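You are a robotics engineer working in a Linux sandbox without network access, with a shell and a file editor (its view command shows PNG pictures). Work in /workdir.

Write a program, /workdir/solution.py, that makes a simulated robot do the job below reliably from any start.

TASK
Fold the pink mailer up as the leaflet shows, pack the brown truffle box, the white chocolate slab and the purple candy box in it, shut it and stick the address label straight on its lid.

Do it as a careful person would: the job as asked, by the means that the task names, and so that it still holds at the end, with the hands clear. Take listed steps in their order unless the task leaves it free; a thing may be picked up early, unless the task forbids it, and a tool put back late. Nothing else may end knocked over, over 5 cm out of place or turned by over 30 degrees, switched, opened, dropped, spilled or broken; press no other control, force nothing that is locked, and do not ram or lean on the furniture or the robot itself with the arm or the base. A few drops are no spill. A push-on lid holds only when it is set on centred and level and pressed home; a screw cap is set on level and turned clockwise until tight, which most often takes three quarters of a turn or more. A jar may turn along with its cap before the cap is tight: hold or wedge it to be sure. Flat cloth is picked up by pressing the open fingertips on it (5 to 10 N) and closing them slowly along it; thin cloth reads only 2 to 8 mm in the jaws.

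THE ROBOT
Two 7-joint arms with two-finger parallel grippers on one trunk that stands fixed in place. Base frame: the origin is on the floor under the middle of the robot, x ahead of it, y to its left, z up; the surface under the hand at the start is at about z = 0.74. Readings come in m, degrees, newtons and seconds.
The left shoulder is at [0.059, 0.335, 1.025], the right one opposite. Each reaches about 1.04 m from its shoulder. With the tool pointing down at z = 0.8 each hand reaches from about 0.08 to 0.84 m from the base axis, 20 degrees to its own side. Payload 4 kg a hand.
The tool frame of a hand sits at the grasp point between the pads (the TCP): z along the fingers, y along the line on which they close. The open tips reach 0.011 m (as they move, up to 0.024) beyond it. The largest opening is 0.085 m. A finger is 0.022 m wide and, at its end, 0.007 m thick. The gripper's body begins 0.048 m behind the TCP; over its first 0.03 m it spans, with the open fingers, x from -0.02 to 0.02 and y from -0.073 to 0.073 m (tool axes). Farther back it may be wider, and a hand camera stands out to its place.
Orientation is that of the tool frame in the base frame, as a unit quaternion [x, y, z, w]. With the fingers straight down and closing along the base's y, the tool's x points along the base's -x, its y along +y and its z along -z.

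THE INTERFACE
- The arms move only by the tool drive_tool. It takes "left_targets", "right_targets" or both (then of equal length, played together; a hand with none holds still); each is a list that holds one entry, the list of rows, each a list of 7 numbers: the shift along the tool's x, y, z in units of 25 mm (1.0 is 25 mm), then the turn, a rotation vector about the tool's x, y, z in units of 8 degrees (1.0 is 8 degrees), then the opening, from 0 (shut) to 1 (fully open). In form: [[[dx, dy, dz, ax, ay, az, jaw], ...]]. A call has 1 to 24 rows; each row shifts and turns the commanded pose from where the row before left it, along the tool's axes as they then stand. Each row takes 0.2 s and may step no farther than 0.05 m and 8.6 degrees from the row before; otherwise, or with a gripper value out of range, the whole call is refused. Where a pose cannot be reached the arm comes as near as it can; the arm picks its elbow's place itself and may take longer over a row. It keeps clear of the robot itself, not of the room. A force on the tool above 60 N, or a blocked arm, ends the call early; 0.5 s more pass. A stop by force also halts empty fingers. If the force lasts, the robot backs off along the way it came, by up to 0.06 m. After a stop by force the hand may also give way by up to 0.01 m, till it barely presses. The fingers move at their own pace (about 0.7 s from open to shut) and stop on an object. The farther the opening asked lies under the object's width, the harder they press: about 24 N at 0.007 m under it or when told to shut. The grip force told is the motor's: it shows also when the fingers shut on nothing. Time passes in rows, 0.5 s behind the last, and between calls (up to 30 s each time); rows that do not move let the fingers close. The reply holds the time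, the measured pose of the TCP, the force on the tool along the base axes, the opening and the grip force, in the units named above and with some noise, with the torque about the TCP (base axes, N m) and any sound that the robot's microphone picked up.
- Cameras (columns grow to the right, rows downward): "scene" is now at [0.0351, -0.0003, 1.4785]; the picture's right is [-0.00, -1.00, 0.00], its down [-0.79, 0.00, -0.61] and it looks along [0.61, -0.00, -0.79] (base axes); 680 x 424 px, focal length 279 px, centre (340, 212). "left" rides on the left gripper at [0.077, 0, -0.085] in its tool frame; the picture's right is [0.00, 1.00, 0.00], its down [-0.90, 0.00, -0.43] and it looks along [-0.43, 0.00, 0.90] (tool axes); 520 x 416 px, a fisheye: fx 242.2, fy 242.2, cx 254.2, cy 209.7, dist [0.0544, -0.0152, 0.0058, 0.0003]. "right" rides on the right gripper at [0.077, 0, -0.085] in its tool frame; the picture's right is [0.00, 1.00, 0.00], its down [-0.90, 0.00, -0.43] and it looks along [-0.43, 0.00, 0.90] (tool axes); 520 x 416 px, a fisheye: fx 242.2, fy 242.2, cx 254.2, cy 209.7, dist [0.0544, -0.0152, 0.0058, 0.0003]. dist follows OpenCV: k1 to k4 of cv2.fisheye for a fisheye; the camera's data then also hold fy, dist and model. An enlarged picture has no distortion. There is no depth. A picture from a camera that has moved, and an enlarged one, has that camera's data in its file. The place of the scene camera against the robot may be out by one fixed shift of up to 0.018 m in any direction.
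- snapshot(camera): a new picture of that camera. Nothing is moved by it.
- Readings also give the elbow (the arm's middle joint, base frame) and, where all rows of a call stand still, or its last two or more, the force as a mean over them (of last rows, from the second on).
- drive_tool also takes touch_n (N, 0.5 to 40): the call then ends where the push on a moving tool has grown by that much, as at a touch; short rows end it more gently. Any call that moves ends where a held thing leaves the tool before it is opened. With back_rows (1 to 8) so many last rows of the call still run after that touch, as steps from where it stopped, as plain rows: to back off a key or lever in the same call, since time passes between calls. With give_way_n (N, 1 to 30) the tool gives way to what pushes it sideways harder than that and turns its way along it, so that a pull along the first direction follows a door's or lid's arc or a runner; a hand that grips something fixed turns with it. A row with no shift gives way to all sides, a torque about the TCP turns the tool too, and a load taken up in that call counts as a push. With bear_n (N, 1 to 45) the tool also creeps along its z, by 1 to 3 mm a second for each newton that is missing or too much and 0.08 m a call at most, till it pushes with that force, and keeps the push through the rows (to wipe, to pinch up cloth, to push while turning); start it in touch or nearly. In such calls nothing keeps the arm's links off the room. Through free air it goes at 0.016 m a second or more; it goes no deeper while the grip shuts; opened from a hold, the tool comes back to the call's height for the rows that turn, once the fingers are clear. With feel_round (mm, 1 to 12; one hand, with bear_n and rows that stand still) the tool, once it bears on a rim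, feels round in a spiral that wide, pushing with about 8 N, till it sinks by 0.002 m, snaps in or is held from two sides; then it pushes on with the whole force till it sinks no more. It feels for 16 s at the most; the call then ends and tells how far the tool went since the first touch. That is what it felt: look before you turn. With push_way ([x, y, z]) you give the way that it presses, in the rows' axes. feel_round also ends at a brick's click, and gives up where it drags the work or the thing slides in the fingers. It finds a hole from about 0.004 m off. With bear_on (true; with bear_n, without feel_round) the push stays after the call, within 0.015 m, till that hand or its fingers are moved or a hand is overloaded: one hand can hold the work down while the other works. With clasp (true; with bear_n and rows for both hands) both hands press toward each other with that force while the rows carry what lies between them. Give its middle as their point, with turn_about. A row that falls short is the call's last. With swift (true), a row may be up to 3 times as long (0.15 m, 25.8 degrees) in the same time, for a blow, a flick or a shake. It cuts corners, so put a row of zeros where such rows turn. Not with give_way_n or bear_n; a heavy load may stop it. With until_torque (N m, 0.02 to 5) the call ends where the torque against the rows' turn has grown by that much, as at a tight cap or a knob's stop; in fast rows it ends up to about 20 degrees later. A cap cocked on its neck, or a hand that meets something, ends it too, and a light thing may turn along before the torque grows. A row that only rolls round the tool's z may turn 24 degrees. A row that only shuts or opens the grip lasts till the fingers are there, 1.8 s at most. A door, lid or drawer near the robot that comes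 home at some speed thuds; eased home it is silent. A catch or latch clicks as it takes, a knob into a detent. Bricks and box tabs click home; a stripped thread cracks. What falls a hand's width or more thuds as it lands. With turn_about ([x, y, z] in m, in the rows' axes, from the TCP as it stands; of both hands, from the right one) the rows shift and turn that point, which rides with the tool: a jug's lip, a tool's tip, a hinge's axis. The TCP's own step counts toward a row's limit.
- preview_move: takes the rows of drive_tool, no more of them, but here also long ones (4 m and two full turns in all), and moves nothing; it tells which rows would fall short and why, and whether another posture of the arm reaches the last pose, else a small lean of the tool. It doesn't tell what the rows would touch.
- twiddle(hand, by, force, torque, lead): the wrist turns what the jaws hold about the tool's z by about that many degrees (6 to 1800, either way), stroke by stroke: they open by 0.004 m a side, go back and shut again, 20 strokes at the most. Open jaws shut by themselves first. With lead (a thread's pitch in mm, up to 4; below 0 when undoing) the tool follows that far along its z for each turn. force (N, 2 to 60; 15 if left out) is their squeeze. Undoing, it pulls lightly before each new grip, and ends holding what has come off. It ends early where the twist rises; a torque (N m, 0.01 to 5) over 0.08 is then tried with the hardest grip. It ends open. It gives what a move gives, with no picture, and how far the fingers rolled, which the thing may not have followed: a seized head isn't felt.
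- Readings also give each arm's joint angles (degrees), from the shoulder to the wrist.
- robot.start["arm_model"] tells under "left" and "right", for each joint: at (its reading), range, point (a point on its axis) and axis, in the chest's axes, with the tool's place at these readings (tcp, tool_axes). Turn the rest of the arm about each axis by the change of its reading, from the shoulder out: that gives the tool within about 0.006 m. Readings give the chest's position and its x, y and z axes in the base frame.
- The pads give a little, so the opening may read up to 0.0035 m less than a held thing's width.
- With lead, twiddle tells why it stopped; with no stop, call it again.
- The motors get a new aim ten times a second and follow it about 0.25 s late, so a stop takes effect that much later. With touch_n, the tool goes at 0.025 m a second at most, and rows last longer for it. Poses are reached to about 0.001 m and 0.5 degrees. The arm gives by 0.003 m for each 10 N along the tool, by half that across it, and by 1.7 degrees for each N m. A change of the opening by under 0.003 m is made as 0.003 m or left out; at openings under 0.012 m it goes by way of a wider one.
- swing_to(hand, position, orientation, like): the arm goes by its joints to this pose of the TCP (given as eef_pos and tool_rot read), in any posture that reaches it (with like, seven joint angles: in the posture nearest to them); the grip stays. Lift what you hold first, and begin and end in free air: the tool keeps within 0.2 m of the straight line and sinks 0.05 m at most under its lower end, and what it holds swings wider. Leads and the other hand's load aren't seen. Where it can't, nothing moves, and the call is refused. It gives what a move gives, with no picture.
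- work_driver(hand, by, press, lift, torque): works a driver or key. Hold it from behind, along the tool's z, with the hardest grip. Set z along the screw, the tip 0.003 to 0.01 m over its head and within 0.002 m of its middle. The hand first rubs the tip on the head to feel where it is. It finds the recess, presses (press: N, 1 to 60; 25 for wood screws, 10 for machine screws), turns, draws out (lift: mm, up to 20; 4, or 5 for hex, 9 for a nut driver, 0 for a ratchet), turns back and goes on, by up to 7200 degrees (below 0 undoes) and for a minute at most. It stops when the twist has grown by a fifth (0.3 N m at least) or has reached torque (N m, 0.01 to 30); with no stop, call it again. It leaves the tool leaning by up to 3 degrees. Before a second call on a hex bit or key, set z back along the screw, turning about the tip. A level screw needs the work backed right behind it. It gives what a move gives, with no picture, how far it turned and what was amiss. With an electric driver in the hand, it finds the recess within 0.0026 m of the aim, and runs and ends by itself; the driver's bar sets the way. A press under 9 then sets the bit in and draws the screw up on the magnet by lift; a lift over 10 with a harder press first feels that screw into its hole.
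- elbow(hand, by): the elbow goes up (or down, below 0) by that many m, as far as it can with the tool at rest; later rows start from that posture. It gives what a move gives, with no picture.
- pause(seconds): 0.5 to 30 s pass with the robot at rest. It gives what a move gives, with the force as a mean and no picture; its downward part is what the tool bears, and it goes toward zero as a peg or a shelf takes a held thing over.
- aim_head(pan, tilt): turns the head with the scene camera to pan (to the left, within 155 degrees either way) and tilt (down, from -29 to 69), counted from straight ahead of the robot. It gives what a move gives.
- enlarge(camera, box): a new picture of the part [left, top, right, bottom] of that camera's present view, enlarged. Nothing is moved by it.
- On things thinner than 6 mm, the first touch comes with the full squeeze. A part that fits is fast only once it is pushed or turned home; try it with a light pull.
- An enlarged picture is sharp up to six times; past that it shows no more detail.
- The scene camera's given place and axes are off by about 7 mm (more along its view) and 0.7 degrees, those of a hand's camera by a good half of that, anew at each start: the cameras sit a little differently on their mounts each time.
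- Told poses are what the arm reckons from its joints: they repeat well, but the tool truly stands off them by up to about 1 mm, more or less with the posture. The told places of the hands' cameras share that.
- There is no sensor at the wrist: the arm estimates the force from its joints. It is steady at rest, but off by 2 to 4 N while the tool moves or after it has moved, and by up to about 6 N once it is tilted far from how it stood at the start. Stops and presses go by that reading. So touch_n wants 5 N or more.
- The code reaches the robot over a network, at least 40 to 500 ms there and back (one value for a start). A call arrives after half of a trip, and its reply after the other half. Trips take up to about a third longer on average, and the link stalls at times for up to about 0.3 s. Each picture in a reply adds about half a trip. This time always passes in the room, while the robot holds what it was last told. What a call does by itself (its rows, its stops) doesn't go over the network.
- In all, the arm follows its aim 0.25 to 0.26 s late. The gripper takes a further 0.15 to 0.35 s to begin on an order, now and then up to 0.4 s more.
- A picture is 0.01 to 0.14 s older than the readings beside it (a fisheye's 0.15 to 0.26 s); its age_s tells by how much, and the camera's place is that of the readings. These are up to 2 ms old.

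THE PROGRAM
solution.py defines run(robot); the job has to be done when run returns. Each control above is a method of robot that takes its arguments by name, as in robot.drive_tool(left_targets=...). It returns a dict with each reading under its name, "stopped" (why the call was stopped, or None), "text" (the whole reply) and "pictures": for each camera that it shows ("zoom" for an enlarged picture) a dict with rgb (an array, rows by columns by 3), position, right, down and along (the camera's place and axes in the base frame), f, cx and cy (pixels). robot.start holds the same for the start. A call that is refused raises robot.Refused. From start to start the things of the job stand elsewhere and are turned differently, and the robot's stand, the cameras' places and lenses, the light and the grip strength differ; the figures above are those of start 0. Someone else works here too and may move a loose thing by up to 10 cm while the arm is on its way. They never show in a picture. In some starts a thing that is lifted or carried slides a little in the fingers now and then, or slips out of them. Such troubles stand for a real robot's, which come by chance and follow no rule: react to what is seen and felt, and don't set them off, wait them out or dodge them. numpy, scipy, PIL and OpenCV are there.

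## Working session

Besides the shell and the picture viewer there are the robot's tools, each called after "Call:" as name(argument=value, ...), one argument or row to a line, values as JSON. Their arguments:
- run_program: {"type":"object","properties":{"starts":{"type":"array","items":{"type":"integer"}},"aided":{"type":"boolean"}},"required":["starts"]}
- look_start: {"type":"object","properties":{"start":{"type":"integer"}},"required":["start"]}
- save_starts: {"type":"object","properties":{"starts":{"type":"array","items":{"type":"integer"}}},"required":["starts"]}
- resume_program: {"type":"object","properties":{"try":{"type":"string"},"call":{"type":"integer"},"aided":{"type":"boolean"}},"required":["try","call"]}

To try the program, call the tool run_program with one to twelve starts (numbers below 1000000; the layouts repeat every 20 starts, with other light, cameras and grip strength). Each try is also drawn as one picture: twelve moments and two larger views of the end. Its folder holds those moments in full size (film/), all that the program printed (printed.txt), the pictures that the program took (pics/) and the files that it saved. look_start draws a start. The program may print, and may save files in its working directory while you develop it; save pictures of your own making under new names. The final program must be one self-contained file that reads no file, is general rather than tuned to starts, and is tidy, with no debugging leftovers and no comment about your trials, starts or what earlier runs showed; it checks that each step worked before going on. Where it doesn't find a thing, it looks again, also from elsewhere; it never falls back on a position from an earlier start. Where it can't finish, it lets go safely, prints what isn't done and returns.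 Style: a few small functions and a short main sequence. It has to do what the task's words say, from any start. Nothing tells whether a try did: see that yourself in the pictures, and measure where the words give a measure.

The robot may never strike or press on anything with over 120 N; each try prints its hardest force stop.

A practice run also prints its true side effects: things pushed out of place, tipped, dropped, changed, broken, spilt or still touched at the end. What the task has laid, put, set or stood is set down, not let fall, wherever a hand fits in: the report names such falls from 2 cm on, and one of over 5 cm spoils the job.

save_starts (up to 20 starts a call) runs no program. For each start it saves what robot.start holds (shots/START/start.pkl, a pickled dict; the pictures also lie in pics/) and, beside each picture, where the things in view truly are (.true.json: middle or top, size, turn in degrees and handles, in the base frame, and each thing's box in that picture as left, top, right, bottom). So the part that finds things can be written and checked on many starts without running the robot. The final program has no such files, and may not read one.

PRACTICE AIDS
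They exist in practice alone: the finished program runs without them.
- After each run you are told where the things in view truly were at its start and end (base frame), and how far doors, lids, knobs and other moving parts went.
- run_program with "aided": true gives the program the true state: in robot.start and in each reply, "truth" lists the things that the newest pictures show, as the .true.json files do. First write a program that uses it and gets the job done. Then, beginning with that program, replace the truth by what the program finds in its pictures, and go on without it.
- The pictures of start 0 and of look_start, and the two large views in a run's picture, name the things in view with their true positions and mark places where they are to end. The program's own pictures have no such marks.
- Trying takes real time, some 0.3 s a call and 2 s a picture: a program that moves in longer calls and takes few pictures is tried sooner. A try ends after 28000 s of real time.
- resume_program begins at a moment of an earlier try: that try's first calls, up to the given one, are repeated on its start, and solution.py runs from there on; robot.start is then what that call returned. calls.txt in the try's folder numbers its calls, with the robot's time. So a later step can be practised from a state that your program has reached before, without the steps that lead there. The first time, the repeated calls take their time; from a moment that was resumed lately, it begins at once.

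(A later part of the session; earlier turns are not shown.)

```bash
cd /workdir; grep -E "^on item" runs/0[456]*/log.txt | awk '{print $1,$2,$3,$4,$5,$6}' | grep -E ' l [-0-9]+,-' | head -20; echo; for r in runs/060_*; do echo $r $(grep '^items' $r/log.txt | tail -1); done; for r in runs/058_*; do echo $r $(grep '^items' $r/log.txt | tail -1); done
```

```text
runs/048_start11/log.txt:on item t407 l 1,-50,26 F0,-1,1
runs/048_start11/log.txt:on item t415 l 0,-50,26 F-0,-1,1
runs/048_start11/log.txt:on item t423 l -0,-50,26 F1,-1,1
runs/048_start17/log.txt:on item t387 l 4,-50,26 F0,0,0
runs/048_start17/log.txt:on item t395 l 2,-49,26 F1,-0,1
runs/048_start17/log.txt:on item t403 l 2,-51,26 F0,1,0
runs/048_start17/log.txt:on item t411 l 2,-50,26 F1,-1,2
runs/048_start17/log.txt:on item t418 l 3,-49,26 F0,-2,1
runs/048_start17/log.txt:on item t426 l 3,-50,26 F1,-0,1
runs/048_start9/log.txt:on item t377 l 6,-51,26 F1,0,-1
runs/048_start9/log.txt:on item t384 l 8,-48,26 F1,-0,-0
runs/049_start15/log.txt:on item t424 l 6,-51,26 F-1,-0,1
runs/049_start16/log.txt:on item t397 l 7,-51,26 F-1,2,-1
runs/049_start16/log.txt:on item t406 l 5,-51,26 F0,-1,-0
runs/049_start16/log.txt:on item t416 l 6,-51,26 F-0,-2,2
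runs/049_start16/log.txt:on item t425 l 5,-52,26 F1,-1,-3
runs/051_start40/log.txt:on item t306 l 6,-39,25 F3,0,2
runs/051_start40/log.txt:on item t317 l 7,-39,25 F3,-0,1
runs/051_start40/log.txt:on item t327 l 7,-39,25 F2,1,1
runs/051_start49/log.txt:on item t317 l 6,-40,26 F-1,1,0

runs/060_start82 items [('truffle', 6, -59, 12, -1, 0), ('chocolate', 4, 35, 11, -3, 0), ('candy', 8, -6, 12, -3, 0)]
runs/060_start83 items [('truffle', 7, -54, 12, 8, 0), ('chocolate', 4, 38, 11, 4, 0), ('candy', 12, -3, 12, 3, 0)]
runs/060_start85 items [('truffle', 5, -58, 12, 0, 0), ('chocolate', 5, 32, 11, 1, 0), ('candy', 12, -9, 12, 1, 0)]
runs/060_start86 items [('truffle', 4, -57, 12, 0, 0), ('chocolate', 4, 33, 11, -1, 0), ('candy', 4, -8, 12, 0, 0)]
runs/060_start87 items [('truffle', 2, -57, 12, 0, 0), ('chocolate', 4, 35, 11, -3, 0), ('candy', 5, -6, 12, -3, 0)]
runs/060_start88 items [('truffle', 3, -57, 12, -1, 0), ('chocolate', 5, 34, 11, 2, 0), ('candy', 3, -7, 12, 2, 0)]
runs/060_start89 items [('truffle', 5, -59, 12, -1, 0), ('chocolate', 3, 35, 11, 4, 0), ('candy', 4, -6, 12, 4, 0)]
runs/060_start91 items [('truffle', 5, -57, 12, -1, 0), ('chocolate', 6, 36, 11, -4, 0), ('candy', 9, -5, 12, -4, 0)]
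runs/060_start94 items [('truffle', 5, -58, 12, 0, 0), ('chocolate', 3, 35, 11, 5, 0), ('candy', 7, -6, 12, 5, 0)]
runs/060_start95 items [('truffle', 8, -58, 12, 1, 0), ('chocolate', 6, 37, 11, 0, 0), ('candy', 4, -4, 12, 0, 0)]
runs/058_start80 items [('truffle', 3, -55, 12, -1, 0), ('chocolate', 5, 37, 11, 1, 0), ('candy', 8, -4, 12, 1, 0)]
runs/058_start81 items [('truffle', 6, -59, 12, -1, 0), ('chocolate', 5, 35, 11, 0, 0), ('candy', 7, -6, 12, 0, 0)]
runs/058_start83 items [('truffle', 6, -50, 12, 5, 0), ('chocolate', 6, 37, 11, 2, 0), ('candy', 5, -4, 12, 2, 0)]
runs/058_start84 items [('truffle', 7, -59, 12, 1, 0), ('chocolate', 5, 37, 11, 4, 0), ('candy', 6, -4, 12, 4, 0)]
runs/058_start86 items [('truffle', 2, -58, 12, -1, 0), ('chocolate', 4, 34, 11, -3, 0), ('candy', 4, -7, 12, -3, 0)]
runs/058_start88 items [('truffle', 4, -57, 12, -1, 0), ('chocolate', 6, 38, 11, -3, 0), ('candy', 2, -4, 12, -1, 0)]
runs/058_start91
runs/058_start93
runs/058_start97 items [('truffle', 0, -59, 12, -2, 0), ('chocolate', 8, 36, 11, -3, 0), ('candy', 0, -5, 12, -3, 0)]
runs/058_start99 items [('truffle', 3, -56, 12, -1, 0), ('chocolate', 4, 35, 11, 2, 0), ('candy', 7, -6, 12, 2, 0)]
```

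```bash
cd /workdir; cat src/a_motion.py src/i_main.py src/h_label.py
```

```text
import re

import cv2
import numpy as np
from scipy.optimize import least_squares
from scipy.spatial.transform import Rotation

HANDS = ("left", "right")
DOWN = np.diag([-1.0, 1.0, -1.0])
TIP = 0.024                                   # shut fingertips beyond the TCP
OPEN = 0.085
SIDE = {"left": 1, "right": -1}
ELBOW_UP = [-10, 25, -40, 85, 15, 80, 55]     # postures: joint angles from the shoulder to the wrist
ELBOW_OUT = [-42, 65, -66, 90, -5, 50, 90]
LOWEST_ROLL = {"left": -40.0, "right": -320.0}  # each wrist rolls through one turn from here


class Failed(Exception):
    """A step did not work and cannot be mended."""


def vec(*a):
    return np.array(a, float)


def unit(deg):
    return vec(np.cos(np.radians(deg)), np.sin(np.radians(deg)), 0)


def polar(radius, deg):
    return radius * unit(deg)[:2]


def turn(axis, deg):
    return Rotation.from_rotvec(np.radians(deg) * np.asarray(axis, float)).as_matrix()


def rz(deg):
    return turn((0, 0, 1), deg)


def wrap(deg, period=360):
    return (deg + period / 2) % period - period / 2


def other(hand):
    return HANDS[hand == "left"]


def attitude(roll, lean=0.0, toward=0.0):
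    """Tool pointing down, rolled about the vertical, its wrist then leant toward an azimuth."""
    return turn(unit(toward + 90), lean) @ rz(roll) @ DOWN


def split_attitude(hand, R):
    """The lean (rotation vector) and the roll of an attitude, in degrees."""
    axis = np.cross((0, 0, 1), -R[:, 2])
    lean = axis / (np.linalg.norm(axis) + 1e-12) * np.degrees(np.arccos(np.clip(-R[2, 2], -1, 1)))
    flat = turn(lean, -1) @ R @ DOWN
    low = LOWEST_ROLL[hand]
    return lean, (np.degrees(np.arctan2(flat[1, 0], flat[0, 0])) - low) % 360 + low


def finger_reach(width):
    """How far the fingertips reach beyond the TCP at an opening."""
    return float(np.interp(width, [0, .02, .034, .05, .065, .075, .085],
                           [.024, .0238, .023, .0208, .0176, .0147, .011]))


def shoulder(hand):
    return vec(0.059, 0.335 * SIDE[hand], 1.025)


def strain(hand, wrist, near=0.29, far=0.69):
    """How far a wrist is from the span of distances to its shoulder in which the arm moves freely."""
    reach = np.linalg.norm(wrist - shoulder(hand))
    return max(near - reach, 0, reach - far)


def wrist_at(pose):
    return pose[0] - 0.334 * pose[1][:, 2]


def viewing(hand, point, roll, distance):
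    """An easy pose from which a hand's camera sees a point at a distance, clear of the open fingers."""
    x, y, _ = shoulder(hand) - point
    attitudes = [attitude(roll, lean, np.degrees(np.arctan2(y, x))) for lean in sorted(range(-20, 41, 4), key=abs)]
    poses = [(point - R @ (distance * vec(-0.225, 0, 0.974) + (0.077, 0, -0.109)), R, None) for R in attitudes]
    return min(poses, key=lambda pose: strain(hand, wrist_at(pose), 0.47, 0.68))


def parked(hand):
    return vec(0.52, 0.40 * SIDE[hand], 0.97), attitude(135 * SIDE[hand]), None


def raised(pose, by):
    return (pose[0] + (0, 0, by), *pose[1:])


def stay(pose, seconds):
    return [pose] * round(seconds / 0.2)


def jaws(width, seconds=0.8):
    """Rows in which only the fingers move."""
    return stay((None, None, width), seconds)


class Frame:
    """A level frame on the board; it turns poses given in it into base-frame poses."""

    def __init__(self, origin, yaw):
        self.origin, self.yaw, self.R = np.array(origin, float), yaw, rz(yaw)

    def point(self, *p):
        return self.origin + self.R @ vec(*p)

    def local(self, p):
        return (np.asarray(p) - self.origin) @ self.R

    def near(self, place, distance, angle):
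        """Whether another place, seen from above, is within a distance and (either way round) an angle of this one."""
        return np.linalg.norm(self.local(place.origin)[:2]) < distance and abs(wrap(place.yaw - self.yaw, 180)) < angle

    def pose(self, p, R, width=None, spot=(0, 0, TIP)):
        """The pose that puts a spot of the tool (its shut tip, by default) at p."""
        R = self.R @ R
        return self.point(*p) + R @ (vec(0, 0, TIP) - spot), R, width


class Arms:
    """Moves the hands through poses (tip point, attitude, opening) and keeps the readings."""

    def __init__(self, robot):
        self.robot, self.read, self.aim, self.clicks = robot, {}, {}, 0
        self.note(robot.pause(seconds=0.5))
        for hand in HANDS:
            self.aim[hand] = (self.tip(hand), self.rot(hand), min(OPEN, self.width(hand)))

    def note(self, reply):
        self.read.update(reply)
        self.clicks += reply["text"].count("click")
        return reply

    def rot(self, hand):
        return Rotation.from_quat(self.read[hand + "_tool_rot"]).as_matrix()

    def tip(self, hand):
        return self.read[hand + "_eef_pos"] + TIP * self.rot(hand)[:, 2]

    def width(self, hand):
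        return self.read[hand + "_gripper_width"]

    def steps(self, hand, way, step, swing):
        out, (p, R, width) = [], self.aim[hand]
        for goal in way:
            p1, R1, width = (new if new is not None else old for new, old in zip(goal, (p, R, width)))
            (lean, roll), (lean1, roll1) = split_attitude(hand, R), split_attitude(hand, R1)
            angle = np.hypot(np.linalg.norm(lean1 - lean), roll1 - roll)
            n = int(np.ceil(max(np.linalg.norm(p1 - p) / step, angle / swing, 1) - 1e-6))
            for t in np.arange(1, n + 1) / n:
                out.append((p + t * (p1 - p),
                            turn(lean + t * (lean1 - lean), 1) @ rz(roll + t * (roll1 - roll)) @ DOWN, width))
            p, R = p1, R1
        return out

    def rows(self, hand, steps):
        out = []
        for p1, R1, width in steps:
            p, R, _ = self.aim[hand]
            shift = R.T @ (p1 - TIP * R1[:, 2] - p + TIP * R[:, 2]) / 0.025
            spin = Rotation.from_matrix(R.T @ R1).as_rotvec(degrees=True) / 8
            out.append([float(x) for x in (*shift, *spin, width / OPEN)])
            self.aim[hand] = (p1, R1, width)
        return out

    def move(self, ways, step=0.04, carrying=False, patience=8, **options):
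        """Plays a list of poses for each hand named; tells whether they all ran to their end."""
        swing = 20 if options.get("swift") else 7.5
        plans = {hand: self.steps(hand, way, step, swing) for hand, way in ways.items()}
        count = max(map(len, plans.values()))
        plans = {hand: plan + plan[-1:] * (count - len(plan)) for hand, plan in plans.items()}
        for first in range(0, count, 24):
            targets = {hand + "_targets": [self.rows(hand, plan[first:first + 24])] for hand, plan in plans.items()}
            reply = self.note(self.robot.drive_tool(**targets, **options))
            stop, short = reply["stopped"], [hand for hand in HANDS if hand + " hand out of reach" in reply["text"]]
            if not (stop or short):
                continue
            told = re.search(r"row (\d+)", stop or reply["text"])
            row = min(first + (int(told.group(1)) if told else 24), count) - 1
            self.aim.update({hand: plan[row] for hand, plan in plans.items()})
            # a stop also takes the push off a hand that holds the work down, so that hand is aimed anew
            rest = {hand: plans[hand][row + (not stop):] if hand in plans else [self.aim[hand]] for hand in HANDS}
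            for hand in HANDS if stop else short:
                self.aim[hand] = (self.tip(hand), self.rot(hand), self.aim[hand][2])
            harmless = not stop or "left the tool" in stop and not carrying
            return bool(harmless and patience and all(rest.values())) and self.move(rest, step, carrying, patience - 1, **options)
        return True

    def go(self, hand, *way, **options):
        return self.move({hand: way}, **options)

    def fly(self, ways):
        """Quick moves through free air."""
        return self.move({hand: [*way, way[-1]] for hand, way in ways.items()}, step=0.1, swift=True)

    def swing(self, hand, pose, posture):
        """Takes a hand to a pose in free air, and its arm into a posture from which the next poses can be reached."""
        p, R, _ = pose
        try:
            self.note(self.robot.swing_to(hand=hand, position=(p - TIP * R[:, 2]).tolist(),
                                          orientation=Rotation.from_matrix(R).as_quat().tolist(), like=posture))
            self.aim[hand] = (self.tip(hand), self.rot(hand), self.aim[hand][2])
        except self.robot.Refused:
            self.fly({hand: [pose]})

    def park(self, hand):
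        self.swing(hand, parked(hand), ELBOW_UP)

    def holds(self, hand, thickness):
        """Whether a hand's fingers have stopped on something this thick."""
        return -max(0.0015, 0.1 * thickness) < self.width(hand) - thickness < 0.003

    def shifted(self, hand, by, width=None):
        return self.aim[hand][0] + by, None, width

    def backed(self, hand, by, width=None):
        """The present pose, drawn back along the fingers."""
        return self.shifted(hand, -by * self.aim[hand][1][:, 2], width)


def stand_clear(arms, scene):
    """Sets down what a hand still carries, lets go, and takes both hands up and aside."""
    for hand in HANDS:
        if arms.read[hand + "_gripper_force"] > 5 and arms.width(hand) > 0.025:
            arms.go(hand, arms.shifted(hand, (0, 0, -0.3)), touch_n=6, carrying=True)
        if scene.aloft(arms.aim[hand])[0][2] > arms.aim[hand][0][2] + 0.06:
            arms.go(hand, *jaws(min(OPEN, arms.width(hand) + 0.014)), arms.backed(hand, 0.06))
        arms.fly({hand: [scene.aloft(arms.aim[hand]), scene.aloft(parked(hand))]})


def run(robot):
    arms = Arms(robot)
    scene = Scene(arms)
    steps = [("fold the mailer", fold_box), ("pack it", pack), ("shut it", shut), ("stick the label on", stick_label)]
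    try:
        scene.survey()
        while steps:
            steps[0][1](arms, scene)
            steps.pop(0)
    except (Failed, robot.Refused) as trouble:
        print(f"Stopped: {trouble}. Not done: {', '.join(what for what, _ in steps)}.")
    stand_clear(arms, scene)


LABEL_SPOT = (0.002, -0.018, HEIGHT)
HOVER, DROOP, SAG = 0.045, 0.008, 15  # the pinch over the lid; the held label's middle under the pinch, and its slope


def label_grip(label, pitch, width, back=0.0, up=0.0):
    """The right hand on the label's near right corner, reaching in from the right."""
    R = attitude(-190, 90 - pitch, -100)
    return label.pose(vec(-0.02, -0.024, up) - back * R[:, 2], R, width)


def take_label(arms, scene):
    """Pinches the end of the label that juts out of the feeder, and draws it up and off."""
    label = scene.approach("right", LABEL, lambda label: {"right": viewing("right", label.origin, -180, 0.2)})
    arms.fly({"right": [raised(label_grip(label, 50, 0.02, 0.05), 0.1), label_grip(label, 10, 0.02, 0.05)]})
    arms.ignore(LABEL)  #dev
    arms.go("right", label_grip(label, 10, 0.02, 0.02), label_grip(label, 10, 0.02), *stay(label_grip(label, 10, 0), 1.0))
    arms.label("pinched", label)  #dev
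    arms.go("right", *[label_grip(Frame(label.point(-out, 0, up), label.yaw), 10, 0)
                       for out, up in ((0.003, 0.005), (0.01, 0.012), (0.02, 0.025), (0.03, 0.06))], step=0.006)
    arms.label("off", label)  #dev


def label_over_lid(view, box, up=0.0, sag=0.0):
    """Where a view shows the label, at a height over the lid and sagging by an angle, if it does."""
    plane = Frame(box.point(*LABEL_SPOT) + (0, 0, up), box.yaw)
    plane.R = plane.R @ turn((1, 0, 0), -sag)
    score, label = match_print(view, PRINTS[LABEL], plane, range(-40, 41), 70)
    view.score = score  #dev
    if score > 0.55:
        return Frame((*label.origin[:2], box.origin[2] + HEIGHT), label.yaw)


def fetch_label(arms, scene):
    """Brings the label over the lid; gives the place to aim it at, allowing for how it sits in the fingers."""
    for attempt in range(3):
        take_label(arms, scene)
        scene.spot(scene.view("left"), MAILER)
        goal = Frame(scene.box.point(*LABEL_SPOT), scene.box.yaw)
        arms.expect("L")  #dev
        arms.go("right", label_grip(goal, 10, 0, 0, HOVER + 0.03), *stay(label_grip(goal, 10, 0, 0, HOVER), 0.6), step=0.03)
        arms.label("over", goal)  #dev
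        label = label_over_lid(scene.view("left"), scene.box, HOVER - DROOP, SAG)
        arms.label("seen", label) if label else arms.out("label MISSED")  #dev
        if label and not label.near(goal, 0.007, 5):
            return Frame(goal.point(*label.local(goal.origin)[:2], 0), 2 * goal.yaw - label.yaw)
        if label or arms.width("right") > 0.0002:
            return goal
        arms.fly({"right": [raised(label_grip(goal, 50, None, 0.08), 0.1), parked("right")]})
    raise Failed("the label cannot be got from the feeder")


def stick_label(arms, scene):
    """Lays the label on the lid, holds its free end down while the fingers let go, and rubs it on."""
    aim = fetch_label(arms, scene)
    goal = Frame(scene.box.point(*LABEL_SPOT), scene.box.yaw)

    def finger(x, y, z):
        return goal.pose((x, y, z), attitude(0, 22, 90), 0)
    arms.go("right", label_grip(aim, 28, 0, 0, 0.052), *[label_grip(aim, 28, 0, 0, up) for up in (0.03, 0.018, 0.009)], step=0.006)
    arms.label("laid", goal)  #dev
    arms.go("left", *stay(finger(0, 0.024, 0.06), 0.4), finger(0, 0.024, 0.012), finger(0, 0.024, -0.004))
    arms.label("pressed", goal)  #dev
    arms.go("right", *stay(label_grip(aim, 28, 0.008, 0, 0.012), 0.8),
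            raised(label_grip(Frame(aim.point(0, -0.04, 0), aim.yaw), 28, None), 0.012), step=0.004)
    arms.label("left", goal)  #dev
    arms.fly({"right": [goal.pose((-0.02, -0.15, 0.08), attitude(-180, 40, -90)), parked("right")]})
    arms.go("left", finger(0, -0.03, -0.004), *[finger(x, y, z) for x in (-0.015, 0.015) for y, z in
                                                ((-0.03, 0.01), (0.028, 0.01), (0.028, -0.004), (-0.03, -0.004))],
            finger(0.015, -0.03, 0.04), step=0.015)
    arms.label("wiped", goal)  #dev
    box = look_at_lid(scene)
    label = label_over_lid(scene.latest, box)
    arms.label("seen", label) if label else arms.out("label MISSED")  #dev
    arms.log("end")  #dev
    if not (label and label.near(Frame(box.point(*LABEL_SPOT), box.yaw), 0.02, 8)):
        raise Failed("the label is not seen straight on the lid")
```

```bash
cd /workdir; cat src/c_see.py src/d_scene.py
```

```text
def tones(rgb):
    """Brightness, redness and blueness, on scales on which the light only adds an offset."""
    r, g, b = cv2.split(np.log(rgb.astype(np.float32) + 4))
    return cv2.merge([0.6 * g, r - g, b - g])


class View:
    """A hand camera's fisheye picture, sorted by colour. A mount (m, degrees) mends the camera's told place."""

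    def __init__(self, pic, mount):
        self.pic, self.calibrated = pic, mount.any()
        self.remount(mount)
        rgb = cv2.GaussianBlur(pic["rgb"].astype(np.float32), (0, 0), 0.7)
        self.tones = tones(rgb)
        (r, g, b), (_, red, blue) = cv2.split(rgb), cv2.split(self.tones)
        self.tints = r + b - 2 * g, b - g      # both drop from card to wood, the second even where the card glares white
        self.purple = (blue > 0.15) & (blue > 0.75 * red) & (red > 0.05) & (b > 45)
        self.pink = (red + blue > 0.15) & (blue > -0.35) & (r > 45) & ~self.purple
        self.glare = (r > 246) & (blue > -0.09) & ~self.purple
        self.wood = (blue < -0.15) & (red > 0) & (g > 66) & ~self.pink
        self.dark = (g < 0.6 * np.percentile(g[:240, 100:420], 80)) & (blue > -0.3) & ~self.pink & ~self.purple

    def remount(self, mount):
        axes = np.stack([self.pic[key] for key in ("right", "down", "along")], 1)
        self.eye, self.axes = self.pic["position"] + axes @ mount[:3], axes @ turn(mount[3:], 1)

    def bent(self, angle):
        return angle * np.polyval([*self.pic["dist"][::-1], 1], angle ** 2)

    def pixels(self, points):
        x, y, z = np.moveaxis((points - self.eye) @ self.axes, -1, 0)
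        radius = np.hypot(x, y) + 1e-12
        scale = self.bent(np.minimum(np.arctan2(radius, z), 1.6)) / radius
        return np.stack([self.pic["cx"] + self.pic["f"] * scale * x, self.pic["cy"] + self.pic["fy"] * scale * y], -1)

    def ground(self, pixel, z):
        """Where the ray of a pixel meets a height."""
        way = (np.asarray(pixel) - (self.pic["cx"], self.pic["cy"])) / (self.pic["f"], self.pic["fy"])
        angles, radius = np.linspace(0, 1.6, 400), np.linalg.norm(way) + 1e-12
        angle = np.interp(radius, self.bent(angles), angles)
        ray = self.axes @ (*way * np.sin(angle) / radius, np.cos(angle))
        return self.eye + ray * (z - self.eye[2]) / min(ray[2], -0.05)

    def drawn(self, outlines):
        """The mask that these outlines fill."""
        mask = np.zeros(self.pink.shape, np.uint8)
        for points in outlines:
            cv2.fillPoly(mask, [np.round(self.pixels(points) * 8).astype(np.int32)], 1, shift=3)
        return mask


def sample(image, pixels):
    return cv2.remap(image.astype(np.float32), np.asarray(pixels, np.float32), None, cv2.INTER_LINEAR)


def card_edges(view, outlines, span):
    """Finds the model's silhouette in a view: the points' numbers, their normals, and where the edges are seen."""
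    mask = view.drawn(outlines)
    rings = [view.pixels(points) for points in outlines]
    pixels, along = np.vstack(rings), np.vstack([np.roll(ring, -1, 0) - np.roll(ring, 1, 0) for ring in rings])
    normals = along[:, ::-1] * (1, -1) / (np.linalg.norm(along, axis=1, keepdims=True) + 1e-9)

    def across(image, offsets):
        return sample(image, pixels[:, None] + normals[:, None] * np.asarray(offsets)[:, None])
    covered = across(mask, (-5, -2.5, 2.5, 5)) > 0.5
    behind, ahead = covered[:, :2].any(1), covered[:, 2:].any(1)
    normals[ahead] *= -1
    offsets = np.arange(-span, span + 0.1, 0.5)
    step = np.maximum(*[sum(across(tint, offsets - by) - across(tint, offsets + by) for by in (0.75, 1.5)) / 2 for tint in view.tints])
    free = ~(view.pink | view.glare | view.dark | view.purple)
    fits = (across(view.pink | view.glare, offsets - 2.5) > 0.5) & (across(free, offsets + 6) > 0.5) & (across(view.pink, offsets + 3) < 0.5)
    score = step * fits * (1 - 0.3 * abs(offsets) / span)
    best = np.argmax(score, 1)
    peak = np.maximum(step - 0.7 * score.max(1, keepdims=True), 1e-9) * (abs(offsets - offsets[best, None]) <= 1.5)
    open_to_view = (behind != ahead) & (across(~view.dark, (-4, 6)).min(1) > 0.5)
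    found = np.flatnonzero((behind != ahead) & (score.max(1) > 10))
    return found, normals[found], (pixels + normals * (peak @ offsets / peak.sum(1))[:, None])[found], open_to_view.sum()


def fit_mailer(views, box, folds, mount=None):
    """Fits the mailer's place, its loose creases (angle, spread) and, if given, the camera's mount to some views.

    Gives the place, the angles and the share of the silhouette in view that agrees with them."""
    loose = [name for name, (_, spread) in folds.items() if spread]
    spreads = vec(0.005, 0.005, 2, *[folds[name][1] for name in loose], *([0.004] * 3 + [0.4] * 3) * (mount is not None))

    def model(x):
        x = x * spreads
        angles = {name: angle for name, (angle, _) in folds.items()}
        angles.update({name: angles[name] + by for name, by in zip(loose, x[3:])})
        if mount is not None:
            mount[:] = x[-6:]
            for view in views:
                view.remount(mount)
        return Frame(box.origin + (x[0], x[1], 0), box.yaw + x[2]), angles

    def misses(x):
        place, angles = model(x)
        return np.hstack([((view.pixels(np.vstack(faces(place, angles, view.eye))[found]) - seen) * normals).sum(1)
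                          for view, (found, normals, seen, _) in zip(views, edges)])

    def cost(x, scale):
        miss = misses(x) / scale
        return np.r_[miss / (1 + miss ** 2) ** 0.4, x * np.r_[[0.3] * 3, [1] * (len(x) - 3)]]
    x = np.zeros(len(spreads))
    for span in (16, 10, 5, 3, 3):
        place, angles = model(x)
        edges = [card_edges(view, faces(place, angles, view.eye), span) for view in views]
        if min(len(found) for found, *_ in edges) < 20:
            return place, angles, 0.0
        x = least_squares(cost, x, args=(max(1.0, span / 4),), max_nfev=8).x
    return *model(x), float((abs(misses(x)) < 2).sum() / max(40, sum(edge[3] for edge in edges)))


def search_mailer(view, board, folds):
    """Places at which the mailer would cover the pink of a view, the likeliest first."""
    on_board = view.drawn([board.origin + mirrored((-0.22, 0.38), (0.22, 0.38))]) > 0
    seen = cv2.morphologyEx((view.pink | view.glare & on_board).astype(np.uint8), cv2.MORPH_OPEN, np.ones((3, 3)))
    count, labels = cv2.connectedComponents(cv2.dilate(seen, np.ones((5, 5))))
    seen = (labels == np.argmax(np.bincount(labels[on_board & (seen > 0)], minlength=count))) & (seen > 0)
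    angles, shown, out = {name: angle for name, (angle, _) in folds.items()}, ~view.dark, []

    def middle(mask):
        m = cv2.moments(mask.astype(np.uint8))
        return view.ground(vec(m["m10"], m["m01"]) / max(m["m00"], 1), board.origin[2])
    for yaw in range(0, 360, 10) if seen.any() else ():
        box = Frame(middle(seen), yaw)
        for _ in range(4):
            mask = (view.drawn(faces(box, angles, view.eye)) > 0) & shown
            box = Frame(box.origin + 0.9 * (middle(seen) - middle(mask)), yaw)
        out.append(((mask & seen).sum() / (mask | seen).sum(), box))
    return [box for _, box in sorted(out, key=lambda pair: -pair[0])]


def draw_print(design, step):
    """The tones of a print (half size, ground colour, patches), at so many mm a pixel."""
    half, ground, *patches = design
    x, y = np.meshgrid(*[np.arange(-int(side / step), int(side / step) + 1) * step for side in half])
    rgb = np.zeros((*x.shape, 3)) + ground
    for (x0, y0, x1, y1), colour in patches:
        inside = np.minimum(np.minimum(x - x0, x1 - x), np.minimum(y - y0, y1 - y))
        rgb += np.clip(0.5 + inside / (step + 1.5), 0, 1)[..., None] * (colour - rgb)
    return tones(rgb)


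def match_print(view, design, plane, turns=range(-10, 11), span=55, step=0.6):
    """How well a print matches a view at best, and where: on a frame's plane, within a span (mm) and some turns of it."""
    template, n = draw_print(design, step), int(span / step)
    dy, dx = template.shape[0] // 2, template.shape[1] // 2
    grid = np.stack(np.meshgrid(*[np.arange(-n, n + 1) * step / 1000] * 2, 0), -1)[:, :, 0]
    plan, out = sample(view.tones, view.pixels(plane.origin + grid @ plane.R.T)), []
    for by in turns:
        image = cv2.warpAffine(plan, cv2.getRotationMatrix2D((n, n), by, 1), plan.shape[:2])
        tint = cv2.blur(image, (2 * dx + 1, 2 * dy + 1))[dy:-dy, dx:-dx] - template.mean((0, 1))
        score = cv2.matchTemplate(image, template, cv2.TM_CCOEFF_NORMED) - np.maximum(np.hypot(tint[..., 1], tint[..., 2]) - 0.2, 0)
        _, best, _, (column, row) = cv2.minMaxLoc(score)
        out.append((best, Frame(plane.point(*rz(by) @ grid[row + dy, column + dx]), plane.yaw + by)))
    return max(out, key=lambda pair: pair[0])


def find_board(views, z):
    """The board's middle: wood lies just inside its outline, and bare table just outside."""
    grid = np.stack(np.meshgrid(np.arange(0.1, 1.0, 0.005), np.arange(-0.7, 0.7, 0.005), z, indexing="ij"), -1)[:, :, 0]
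    wood = sum(sample(1.0 * view.wood - ~(view.wood | view.pink | view.dark), view.pixels(grid)) for view in views)
    rows, columns = (round(side / 0.01) * 2 + 1 for side in BOARD[:2])
    band = np.pad(np.pad(np.zeros((rows - 6, columns - 6)), 3, constant_values=1), 3, constant_values=-1)
    score = cv2.filter2D(wood, -1, band, borderType=cv2.BORDER_CONSTANT)
    return Frame(grid[np.unravel_index(score.argmax(), score.shape)], 0)


MAILER, LABEL = "pink mailer", "address label"
TRUFFLES, SLAB, CANDY = "brown truffle box", "white chocolate slab", "purple candy box"
ITEMS = {TRUFFLES: (0.09, 0.04, 0.019), SLAB: (0.085, 0.04, 0.016), CANDY: (0.06, 0.042, 0.019)}
FEEDER_TOP = 0.0755

# What is printed on the things' tops: the half size (mm) and colour of the ground, then rectangles and their colours.
PAPER = (205, 190, 178)
PRINTS = {TRUFFLES: ((42, 17), (100, 64, 50), ((22, -20, 33, 20), (230, 180, 75)), ((-16, 5, -5, 14), (215, 165, 72)),
                     ((-37, -12, 16, -4), (155, 112, 60))),
          SLAB: ((26, 18), (228, 208, 155), ((-14, -22, 14, 22), (85, 165, 145)), ((-8, 0, 8, 8), (235, 238, 230)),
                 ((-4, -6, 4, 2), (235, 238, 230))),
          CANDY: ((27, 18), (172, 122, 202), ((14, -21, 22, 21), (230, 220, 215)), ((-12, 5, -2, 14), (225, 212, 214)),
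                  ((-25, -12, 10, -4), (200, 170, 208))),
          LABEL: ((24, 34), PAPER, ((-23.5, -33.5, 23.5, 33.5), (185, 95, 90)), ((-21.5, -31.5, 21.5, 31.5), PAPER),
                  ((-7, -26, 0, -11), (180, 55, 55)), ((-11, -22, -5, -15), (180, 55, 55)), ((12, -26, 17, 28), (195, 140, 130)))}

# Where a hand looks from when it misses a thing: ahead of that thing's last place, out to its own side, and its roll.
VANTAGES = [(0, 0.14, 20), (0, 0.16, 170), (-0.1, 0.22, 90), (0.1, 0.26, 130)]


class Scene:
    """What the hands' cameras have shown: the board, the places of the things and the angles of the mailer's creases."""

    def __init__(self, arms):
        self.arms, self.mounts = arms, {hand: np.zeros(6) for hand in HANDS}
        self.board, self.places = Frame((0.53, -0.03, 0.74 + BOARD[2]), 0), {}
        self.folds, self.angles, self.latest = {}, {}, None

    @property
    def box(self):
        return self.places[MAILER]

    @property
    def top(self):
        return self.board.origin[2]

    @property
    def middle(self):
        """Where the folded mailer stands while it is packed and shut."""
        return Frame((0.5, self.board.origin[1], self.top), 0)

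    def view(self, hand):
        self.latest = View(self.arms.note(self.arms.robot.snapshot(camera=hand))["pictures"][hand], self.mounts[hand])
        return self.latest

    def aloft(self, pose):
        """A pose lifted clear of the raised lid."""
        return raised(pose, max(0, self.top + 0.26 - pose[0][2]))

    def in_box(self, point):
        return MAILER in self.places and (abs(self.box.local(point))[:2] < (HALF_X, HALF_Y)).all()

    def packed(self):
        return [name for name in ITEMS if self.in_box(self.places[name].origin)]

    def off_board(self, point):
        return (abs(self.board.local(point))[:2] - vec(*BOARD[:2]) / 2).max()

    def spot_mailer(self, view):
        def guesses():
            yield from [self.box] if MAILER in self.places else []
            yield from search_mailer(view, self.board, self.folds)[:3]
        for guess in guesses():
            box, angles, share = fit_mailer([view], Frame((*guess.origin[:2], self.top), guess.yaw), self.folds,
                                            None if view.calibrated else np.zeros(6))
            self.share = share  #dev
            if share > 0.5:
                self.angles = angles
                return box

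    def spot_print(self, view, name):
        height = ITEMS[name][2] if name in ITEMS else FEEDER_TOP
        z = self.top + height
        mm = 1000 * (view.eye[2] - z)
        plane = Frame(view.ground((view.pic["cx"], view.pic["cy"]), z), 0)
        _, place = match_print(view, PRINTS[name], plane, range(0, 360, 12), 1.2 * mm, mm / 140)
        z += CARD if self.in_box(place.origin) else -BOARD[2] * (self.off_board(place.origin) > 0.015)
        score, place = match_print(view, PRINTS[name], Frame(view.ground(view.pixels(place.origin), z), place.yaw))
        self.share = score  #dev
        if score > 0.5:
            return Frame(place.origin - (0, 0, height * (name in ITEMS)), place.yaw)

    def spot(self, view, name):
        """Notes where a view shows a thing; tells whether it does."""
        place = self.spot_mailer(view) if name == MAILER else self.spot_print(view, name)
        if place:
            last = self.places[name].yaw if name in self.places else 90 * (name == MAILER)
            self.places[name] = Frame(place.origin, last + wrap(place.yaw - last, 180 if name in ITEMS else 360))
        return place is not None

    def seek(self, hand, name):
        """Looks for a thing from high up and from several sides."""
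        side, (x, y, z) = SIDE[hand], self.places.get(name, self.board).origin
        for ahead, out, roll in VANTAGES:
            target = vec(np.clip(x + ahead, 0.4, 0.7), np.clip(side * y + out, 0, 0.5) * side, z)
            self.arms.fly({hand: [self.aloft(self.arms.aim[hand]), viewing(hand, target, roll * side, 0.36)]})
            if self.spot(self.view(hand), name):
                return self.places[name]
        raise Failed(f"the {name} is not to be seen")

    def approach(self, hand, name, hover, *via):
        """Flies the hands to their poses over a thing, which one of them then finds; follows it if it has moved."""
        poses = hover(self.places[name])
        self.arms.fly({each: [*via * (each == hand), pose] for each, pose in poses.items()})
        seen = self.spot(self.view(hand), name)
        if not seen:
            self.seek(hand, name)
        new = hover(self.places[name])
        if not seen or np.linalg.norm(new[hand][0] - poses[hand][0]) > 0.03:
            self.arms.fly({each: [self.aloft(self.arms.aim[each]), self.aloft(pose), pose] for each, pose in new.items()})
            self.spot(self.view(hand), name)
        return self.places[name]

    def feel_top(self):
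        """Touches the mailer's floor, which tells the height of the board."""
        def finger(z):
            return self.box.point(0, 0, z), attitude(20), 0
        self.arms.fly({"left": [finger(0.1), finger(0.025)]})
        if self.arms.go("left", finger(-0.02), touch_n=7):
            raise Failed("the board is not to be felt")
        self.arms.out("touch", (self.arms.tip("left")[2] - CARD - 0.748) * 1000, self.arms.read["left_contact_force"])  #dev
        self.board = Frame((*self.board.origin[:2], self.arms.tip("left")[2] - CARD), 0)
        self.arms.fly({"left": [finger(0.15)]})

    def two_views(self, hand):
        """Two views of the flat mailer from opposite sides, and from different heights."""
        side = SIDE[hand]
        self.arms.fly({other(hand): [parked(other(hand))], hand: [viewing(hand, self.board.origin, 180 * side, 0.38)]})
        wide = self.view(hand)
        self.board = find_board([wide], self.top)
        if not self.spot(wide, MAILER):
            self.seek(hand, MAILER)
        self.arms.fly({hand: [viewing(hand, self.box.point(0.06, 0, 0), 20 * side, 0.28)]})
        return [wide, self.view(hand)]

    def calibrate(self, hand, views):
        """Finds how a hand's camera sits on its mount; tells whether the views agree."""
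        box, _, share = fit_mailer(views, Frame((*self.box.origin[:2], self.top), self.box.yaw), {}, self.mounts[hand])
        self.arms.out("mount", hand, self.mounts[hand] * (1000, 1000, 1000, 1, 1, 1), share)  #dev
        if share > 0.7:
            self.places[MAILER] = box
        else:
            self.mounts[hand][:] = 0
        return share > 0.7

    def survey(self):
        views = {}
        for hand in HANDS:
            self.arms.park(hand)
            views[hand] = self.view(hand)
        for hand in HANDS:
            pair = self.two_views(hand)
            if hand == "left":
                self.feel_top()
            if not (self.calibrate(hand, pair) or self.calibrate(hand, pair := self.two_views(hand))):
                raise Failed("the mailer does not show clearly")
            views[hand].remount(self.mounts[hand])
            for name in ITEMS if hand == "left" else [LABEL]:
                if not any(self.spot(view, name) for view in (views[hand], *pair)):
                    self.seek(hand, name)
        self.arms.fly({"right": [parked("right")]})

    def footprint(self, name):
        """Points along the edges of an item."""
        x, y, _ = vec(*ITEMS[name]) / 2
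        return self.places[name].origin + mirrored((-x, y), (x, y)) @ self.places[name].R.T

    def footprints(self, but):
        return np.vstack([self.footprint(name) for name in ITEMS if name != but])

    def obstacles(self):
        """Points on the things that stand about: the leaflet behind the board, the feeder and the loose items."""
        points = [self.board.point(BOARD[0] / 2 + 0.03, y, 0) for y in np.arange(-0.3, 0.3, 0.03)]
        points += [self.places[LABEL].point(*p) for p in mirrored((-0.005, 0.063), (0.121, 0.063))[::3]]
        return np.vstack([points, *[self.footprint(name)[::2] for name in ITEMS if name not in self.packed()]])
```

```bash
cd /workdir; for r in 049_start15 049_start16 051_start40 051_start49; do echo == $r; grep -E '^(items|on item)' runs/$r/log.txt | cut -c1-110 | tail -12; done; grep -lE "^on item +t[0-9]+ l [-0-9]+,-" runs/*/log.txt
```

```text
== 049_start15
on item  t373 l 7,24,26 F-2,0,2 w0.0 | d1,-1,1 y0 BW=89 FW=90 LBE=90 LFE=90 LIW=88 LOW=90 LWT=92 RIW=88 RWT=92
items [('truffle', 7, -62, 12, 2, 0), ('chocolate', 8, 65, 11, 0, 0), ('candy', 4, -1, 12, -1, 0)]
on item  t383 l 7,51,23 F-1,1,1 w0.0 | d0,-1,1 y0 BW=89 FW=90 LBE=90 LFE=90 LIW=88 LOW=90 LWT=92
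items [('truffle', 7, -62, 12, 2, 0), ('chocolate', 8, 64, 11, 0, 0), ('candy', 4, -12, 12, 3, 0)]
on item  t393 l 7,51,23 F-1,-0,2 w0.0 | d0,-1,1 y0 BW=89 FW=90 LBE=90 LFE=90 LIW=88 LOW=90 LWT=91
items [('truffle', 7, -62, 12, 2, 0), ('chocolate', 8, 62, 11, 0, 0), ('candy', 4, -12, 12, 3, 0)]
on item  t403 l 6,51,23 F-1,0,1 w0.0 | d-0,-2,1 y0 BW=89 FW=90 LBE=90 LFE=90 LIW=88 LOW=90 LWT=91
items [('truffle', 7, -62, 12, 2, 0), ('chocolate', 8, 46, 11, -1, 0), ('candy', 4, -12, 12, 3, 0)]
on item  t414 l 8,45,23 F-1,0,2 w0.0 | d0,-1,1 y0 BW=89 FW=90 LBE=90 LFE=90 LIW=88 LOW=90 LWT=91
items [('truffle', 7, -62, 12, 2, 0), ('chocolate', 5, 35, 11, -2, 0), ('candy', 4, -12, 12, 3, 0)]
on item  t424 l 6,-51,26 F-1,-0,1 w0.0 | d0,-1,1 y0 BW=89 FW=90 RBE=90 RFE=90 RIW=88 ROW=90 RWT=92
items [('truffle', 7, -60, 12, 2, 0), ('chocolate', 5, 35, 11, -2, 0), ('candy', 4, -12, 12, 3, 0)]
== 049_start16
on item  t378 l 7,51,23 F0,-0,0 w0.0 | d-0,1,1 y0 BW=90 FW=90 LBE=90 LFE=90 LIW=89 LOW=90 LWT=90 RIW=89
items [('truffle', 6, -63, 12, 0, 0), ('chocolate', 5, 49, 11, 0, 0), ('candy', 3, -10, 12, 0, 0)]
on item  t388 l 6,49,23 F1,-1,1 w0.0 | d0,1,1 y-0 BW=90 FW=90 LBE=90 LFE=90 LIW=89 LOW=90 LWT=90 RIW=89
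items [('truffle', 6, -63, 12, 0, 0), ('chocolate', 6, 35, 11, 0, 0), ('candy', 3, -10, 12, 0, 0)]
on item  t397 l 7,-51,26 F-1,2,-1 w0.0 | d0,1,1 y-0 BW=90 FW=90 LIW=89 RBE=90 RFE=90 RIW=89 ROW=90 RWT=90
items [('truffle', 6, -61, 12, 0, 0), ('chocolate', 6, 35, 11, 0, 0), ('candy', 3, -10, 12, 0, 0)]
on item  t406 l 5,-51,26 F0,-1,-0 w0.0 | d0,1,1 y0 BW=90 FW=90 LIW=89 RBE=90 RFE=90 RIW=89 ROW=90 RWT=90
items [('truffle', 6, -60, 12, 0, 0), ('chocolate', 6, 35, 11, 0, 0), ('candy', 3, -10, 12, 0, 0)]
on item  t416 l 6,-51,26 F-0,-2,2 w0.0 | d-1,-1,1 y0 BW=90 FW=90 LIW=89 RBE=90 RFE=90 RIW=89 ROW=90 RWT=90
items [('truffle', 6, -59, 12, 0, 0), ('chocolate', 6, 35, 11, 0, 0), ('candy', 3, -10, 12, 0, 0)]
on item  t425 l 5,-52,26 F1,-1,-3 w0.0 | d0,1,1 y0 BW=90 FW=90 LIW=89 RBE=90 RFE=90 RIW=89 ROW=90 RWT=90
items [('truffle', 6, -52, 12, 1, 0), ('chocolate', 6, 35, 11, 0, 0), ('candy', 3, -10, 12, 0, 0)]
== 051_start40
items [('truffle', 6, -44, 12, 31, 0), ('chocolate', 268, 257, 8, -23, 0), ('candy', 272, 343, 9, 39, 0)]
items [('truffle', 6, -44, 12, 31, 0), ('chocolate', -20, 115, 8, 0, 0), ('candy', 272, 343, 9, 39, 0)]
on item  t369 l -18,121,20 F3,-1,2 w0.0 | d1,-1,1 y0 BW=90 FW=90 LBE=90 LFE=90 LIW=89 LOW=90 LWT=90
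items [('truffle', 6, -44, 12, 31, 0), ('chocolate', -20, 115, 8, 0, 0), ('candy', 272, 343, 9, 39, 0)]
on item  t392 l -21,116,20 F2,-1,4 w0.0 | d1,-0,1 y-0 BW=90 FW=90 LBE=90 LFE=90 LIW=89 LOW=90 LWT=90
items [('truffle', 6, -44, 12, 31, 0), ('chocolate', -20, 115, 8, 0, 0), ('candy', 272, 343, 9, 39, 0)]
on item  t416 l -20,116,20 F2,0,4 w0.0 | d1,-1,1 y-0 BW=90 FW=90 LBE=90 LFE=90 LIW=89 LOW=90 LWT=90
items [('truffle', 6, -44, 12, 31, 0), ('chocolate', -20, 114, 8, 0, 0), ('candy', 272, 343, 9, 39, 0)]
on item  t442 l -21,115,20 F2,-2,2 w0.0 | d2,-0,1 y-0 BW=90 FW=90 LBE=90 LFE=90 LIW=89 LOW=90 LWT=90
items [('truffle', 6, -44, 12, 31, 0), ('chocolate', -20, 114, 8, 0, 0), ('candy', 272, 343, 9, 39, 0)]
on item  t465 l -19,113,20 F3,-1,2 w0.0 | d2,-0,1 y-0 BW=90 FW=90 LBE=90 LFE=90 LIW=89 LOW=90 LWT=90
items [('truffle', 6, -44, 12, 31, 0), ('chocolate', -20, 115, 8, 0, 0), ('candy', 272, 344, 9, 39, 0)]
== 051_start49
items [('truffle', 6, -53, 12, 10, 0), ('chocolate', 6, 333, 8, 75, 0), ('candy', -96, 285, 9, 17, 0)]
items [('truffle', 5, -53, 12, 10, 0), ('chocolate', -20, 128, 8, 5, 180), ('candy', -97, 286, 9, 17, 0)]
on item  t351 l -11,135,20 F0,-0,2 w0.0 | d0,1,1 y-1 BW=89 FW=90 LBE=90 LFE=90 LIW=89 LOW=90 LWT=90
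items [('truffle', 5, -53, 12, 9, 0), ('chocolate', -25, 127, 8, 6, 180), ('candy', -105, 283, 9, 18, 0)]
on item  t378 l -27,130,20 F1,0,1 w0.0 | d-0,1,1 y0 BW=89 FW=90 LBE=90 LFE=90 LIW=89 LOW=90 LWT=90
items [('truffle', 5, -53, 12, 9, 0), ('chocolate', -25, 127, 8, 6, 180), ('candy', -105, 283, 9, 18, 0)]
on item  t404 l -26,130,20 F-0,1,1 w0.0 | d-1,1,1 y0 BW=89 FW=90 LBE=90 LFE=90 LIW=89 LOW=90 LWT=90
items [('truffle', 5, -53, 12, 9, 0), ('chocolate', -25, 127, 8, 6, 180), ('candy', -105, 283, 9, 18, 0)]
on item  t428 l -24,130,19 F-0,1,1 w0.0 | d-1,2,1 y-0 BW=89 FW=90 LBE=90 LFE=90 LIW=89 LOW=90 LWT=90
items [('truffle', 5, -53, 12, 9, 0), ('chocolate', -25, 126, 8, 6, 180), ('candy', -105, 283, 9, 18, 0)]
on item  t451 l -27,129,20 F-1,2,2 w0.0 | d-1,1,1 y0 BW=89 FW=90 LBE=90 LFE=90 LIW=89 LOW=90 LWT=90
items [('truffle', 5, -53, 12, 9, 0), ('chocolate', -25, 126, 8, 6, 180), ('candy', -105, 283, 9, 18, 0)]
runs/048_start11/log.txt
runs/048_start17/log.txt
runs/048_start9/log.txt
runs/049_start15/log.txt
runs/049_start16/log.txt
runs/051_start40/log.txt
runs/051_start49/log.txt
runs/051_start56/log.txt
runs/052_start60/log.txt
runs/058_start83/log.txt
```

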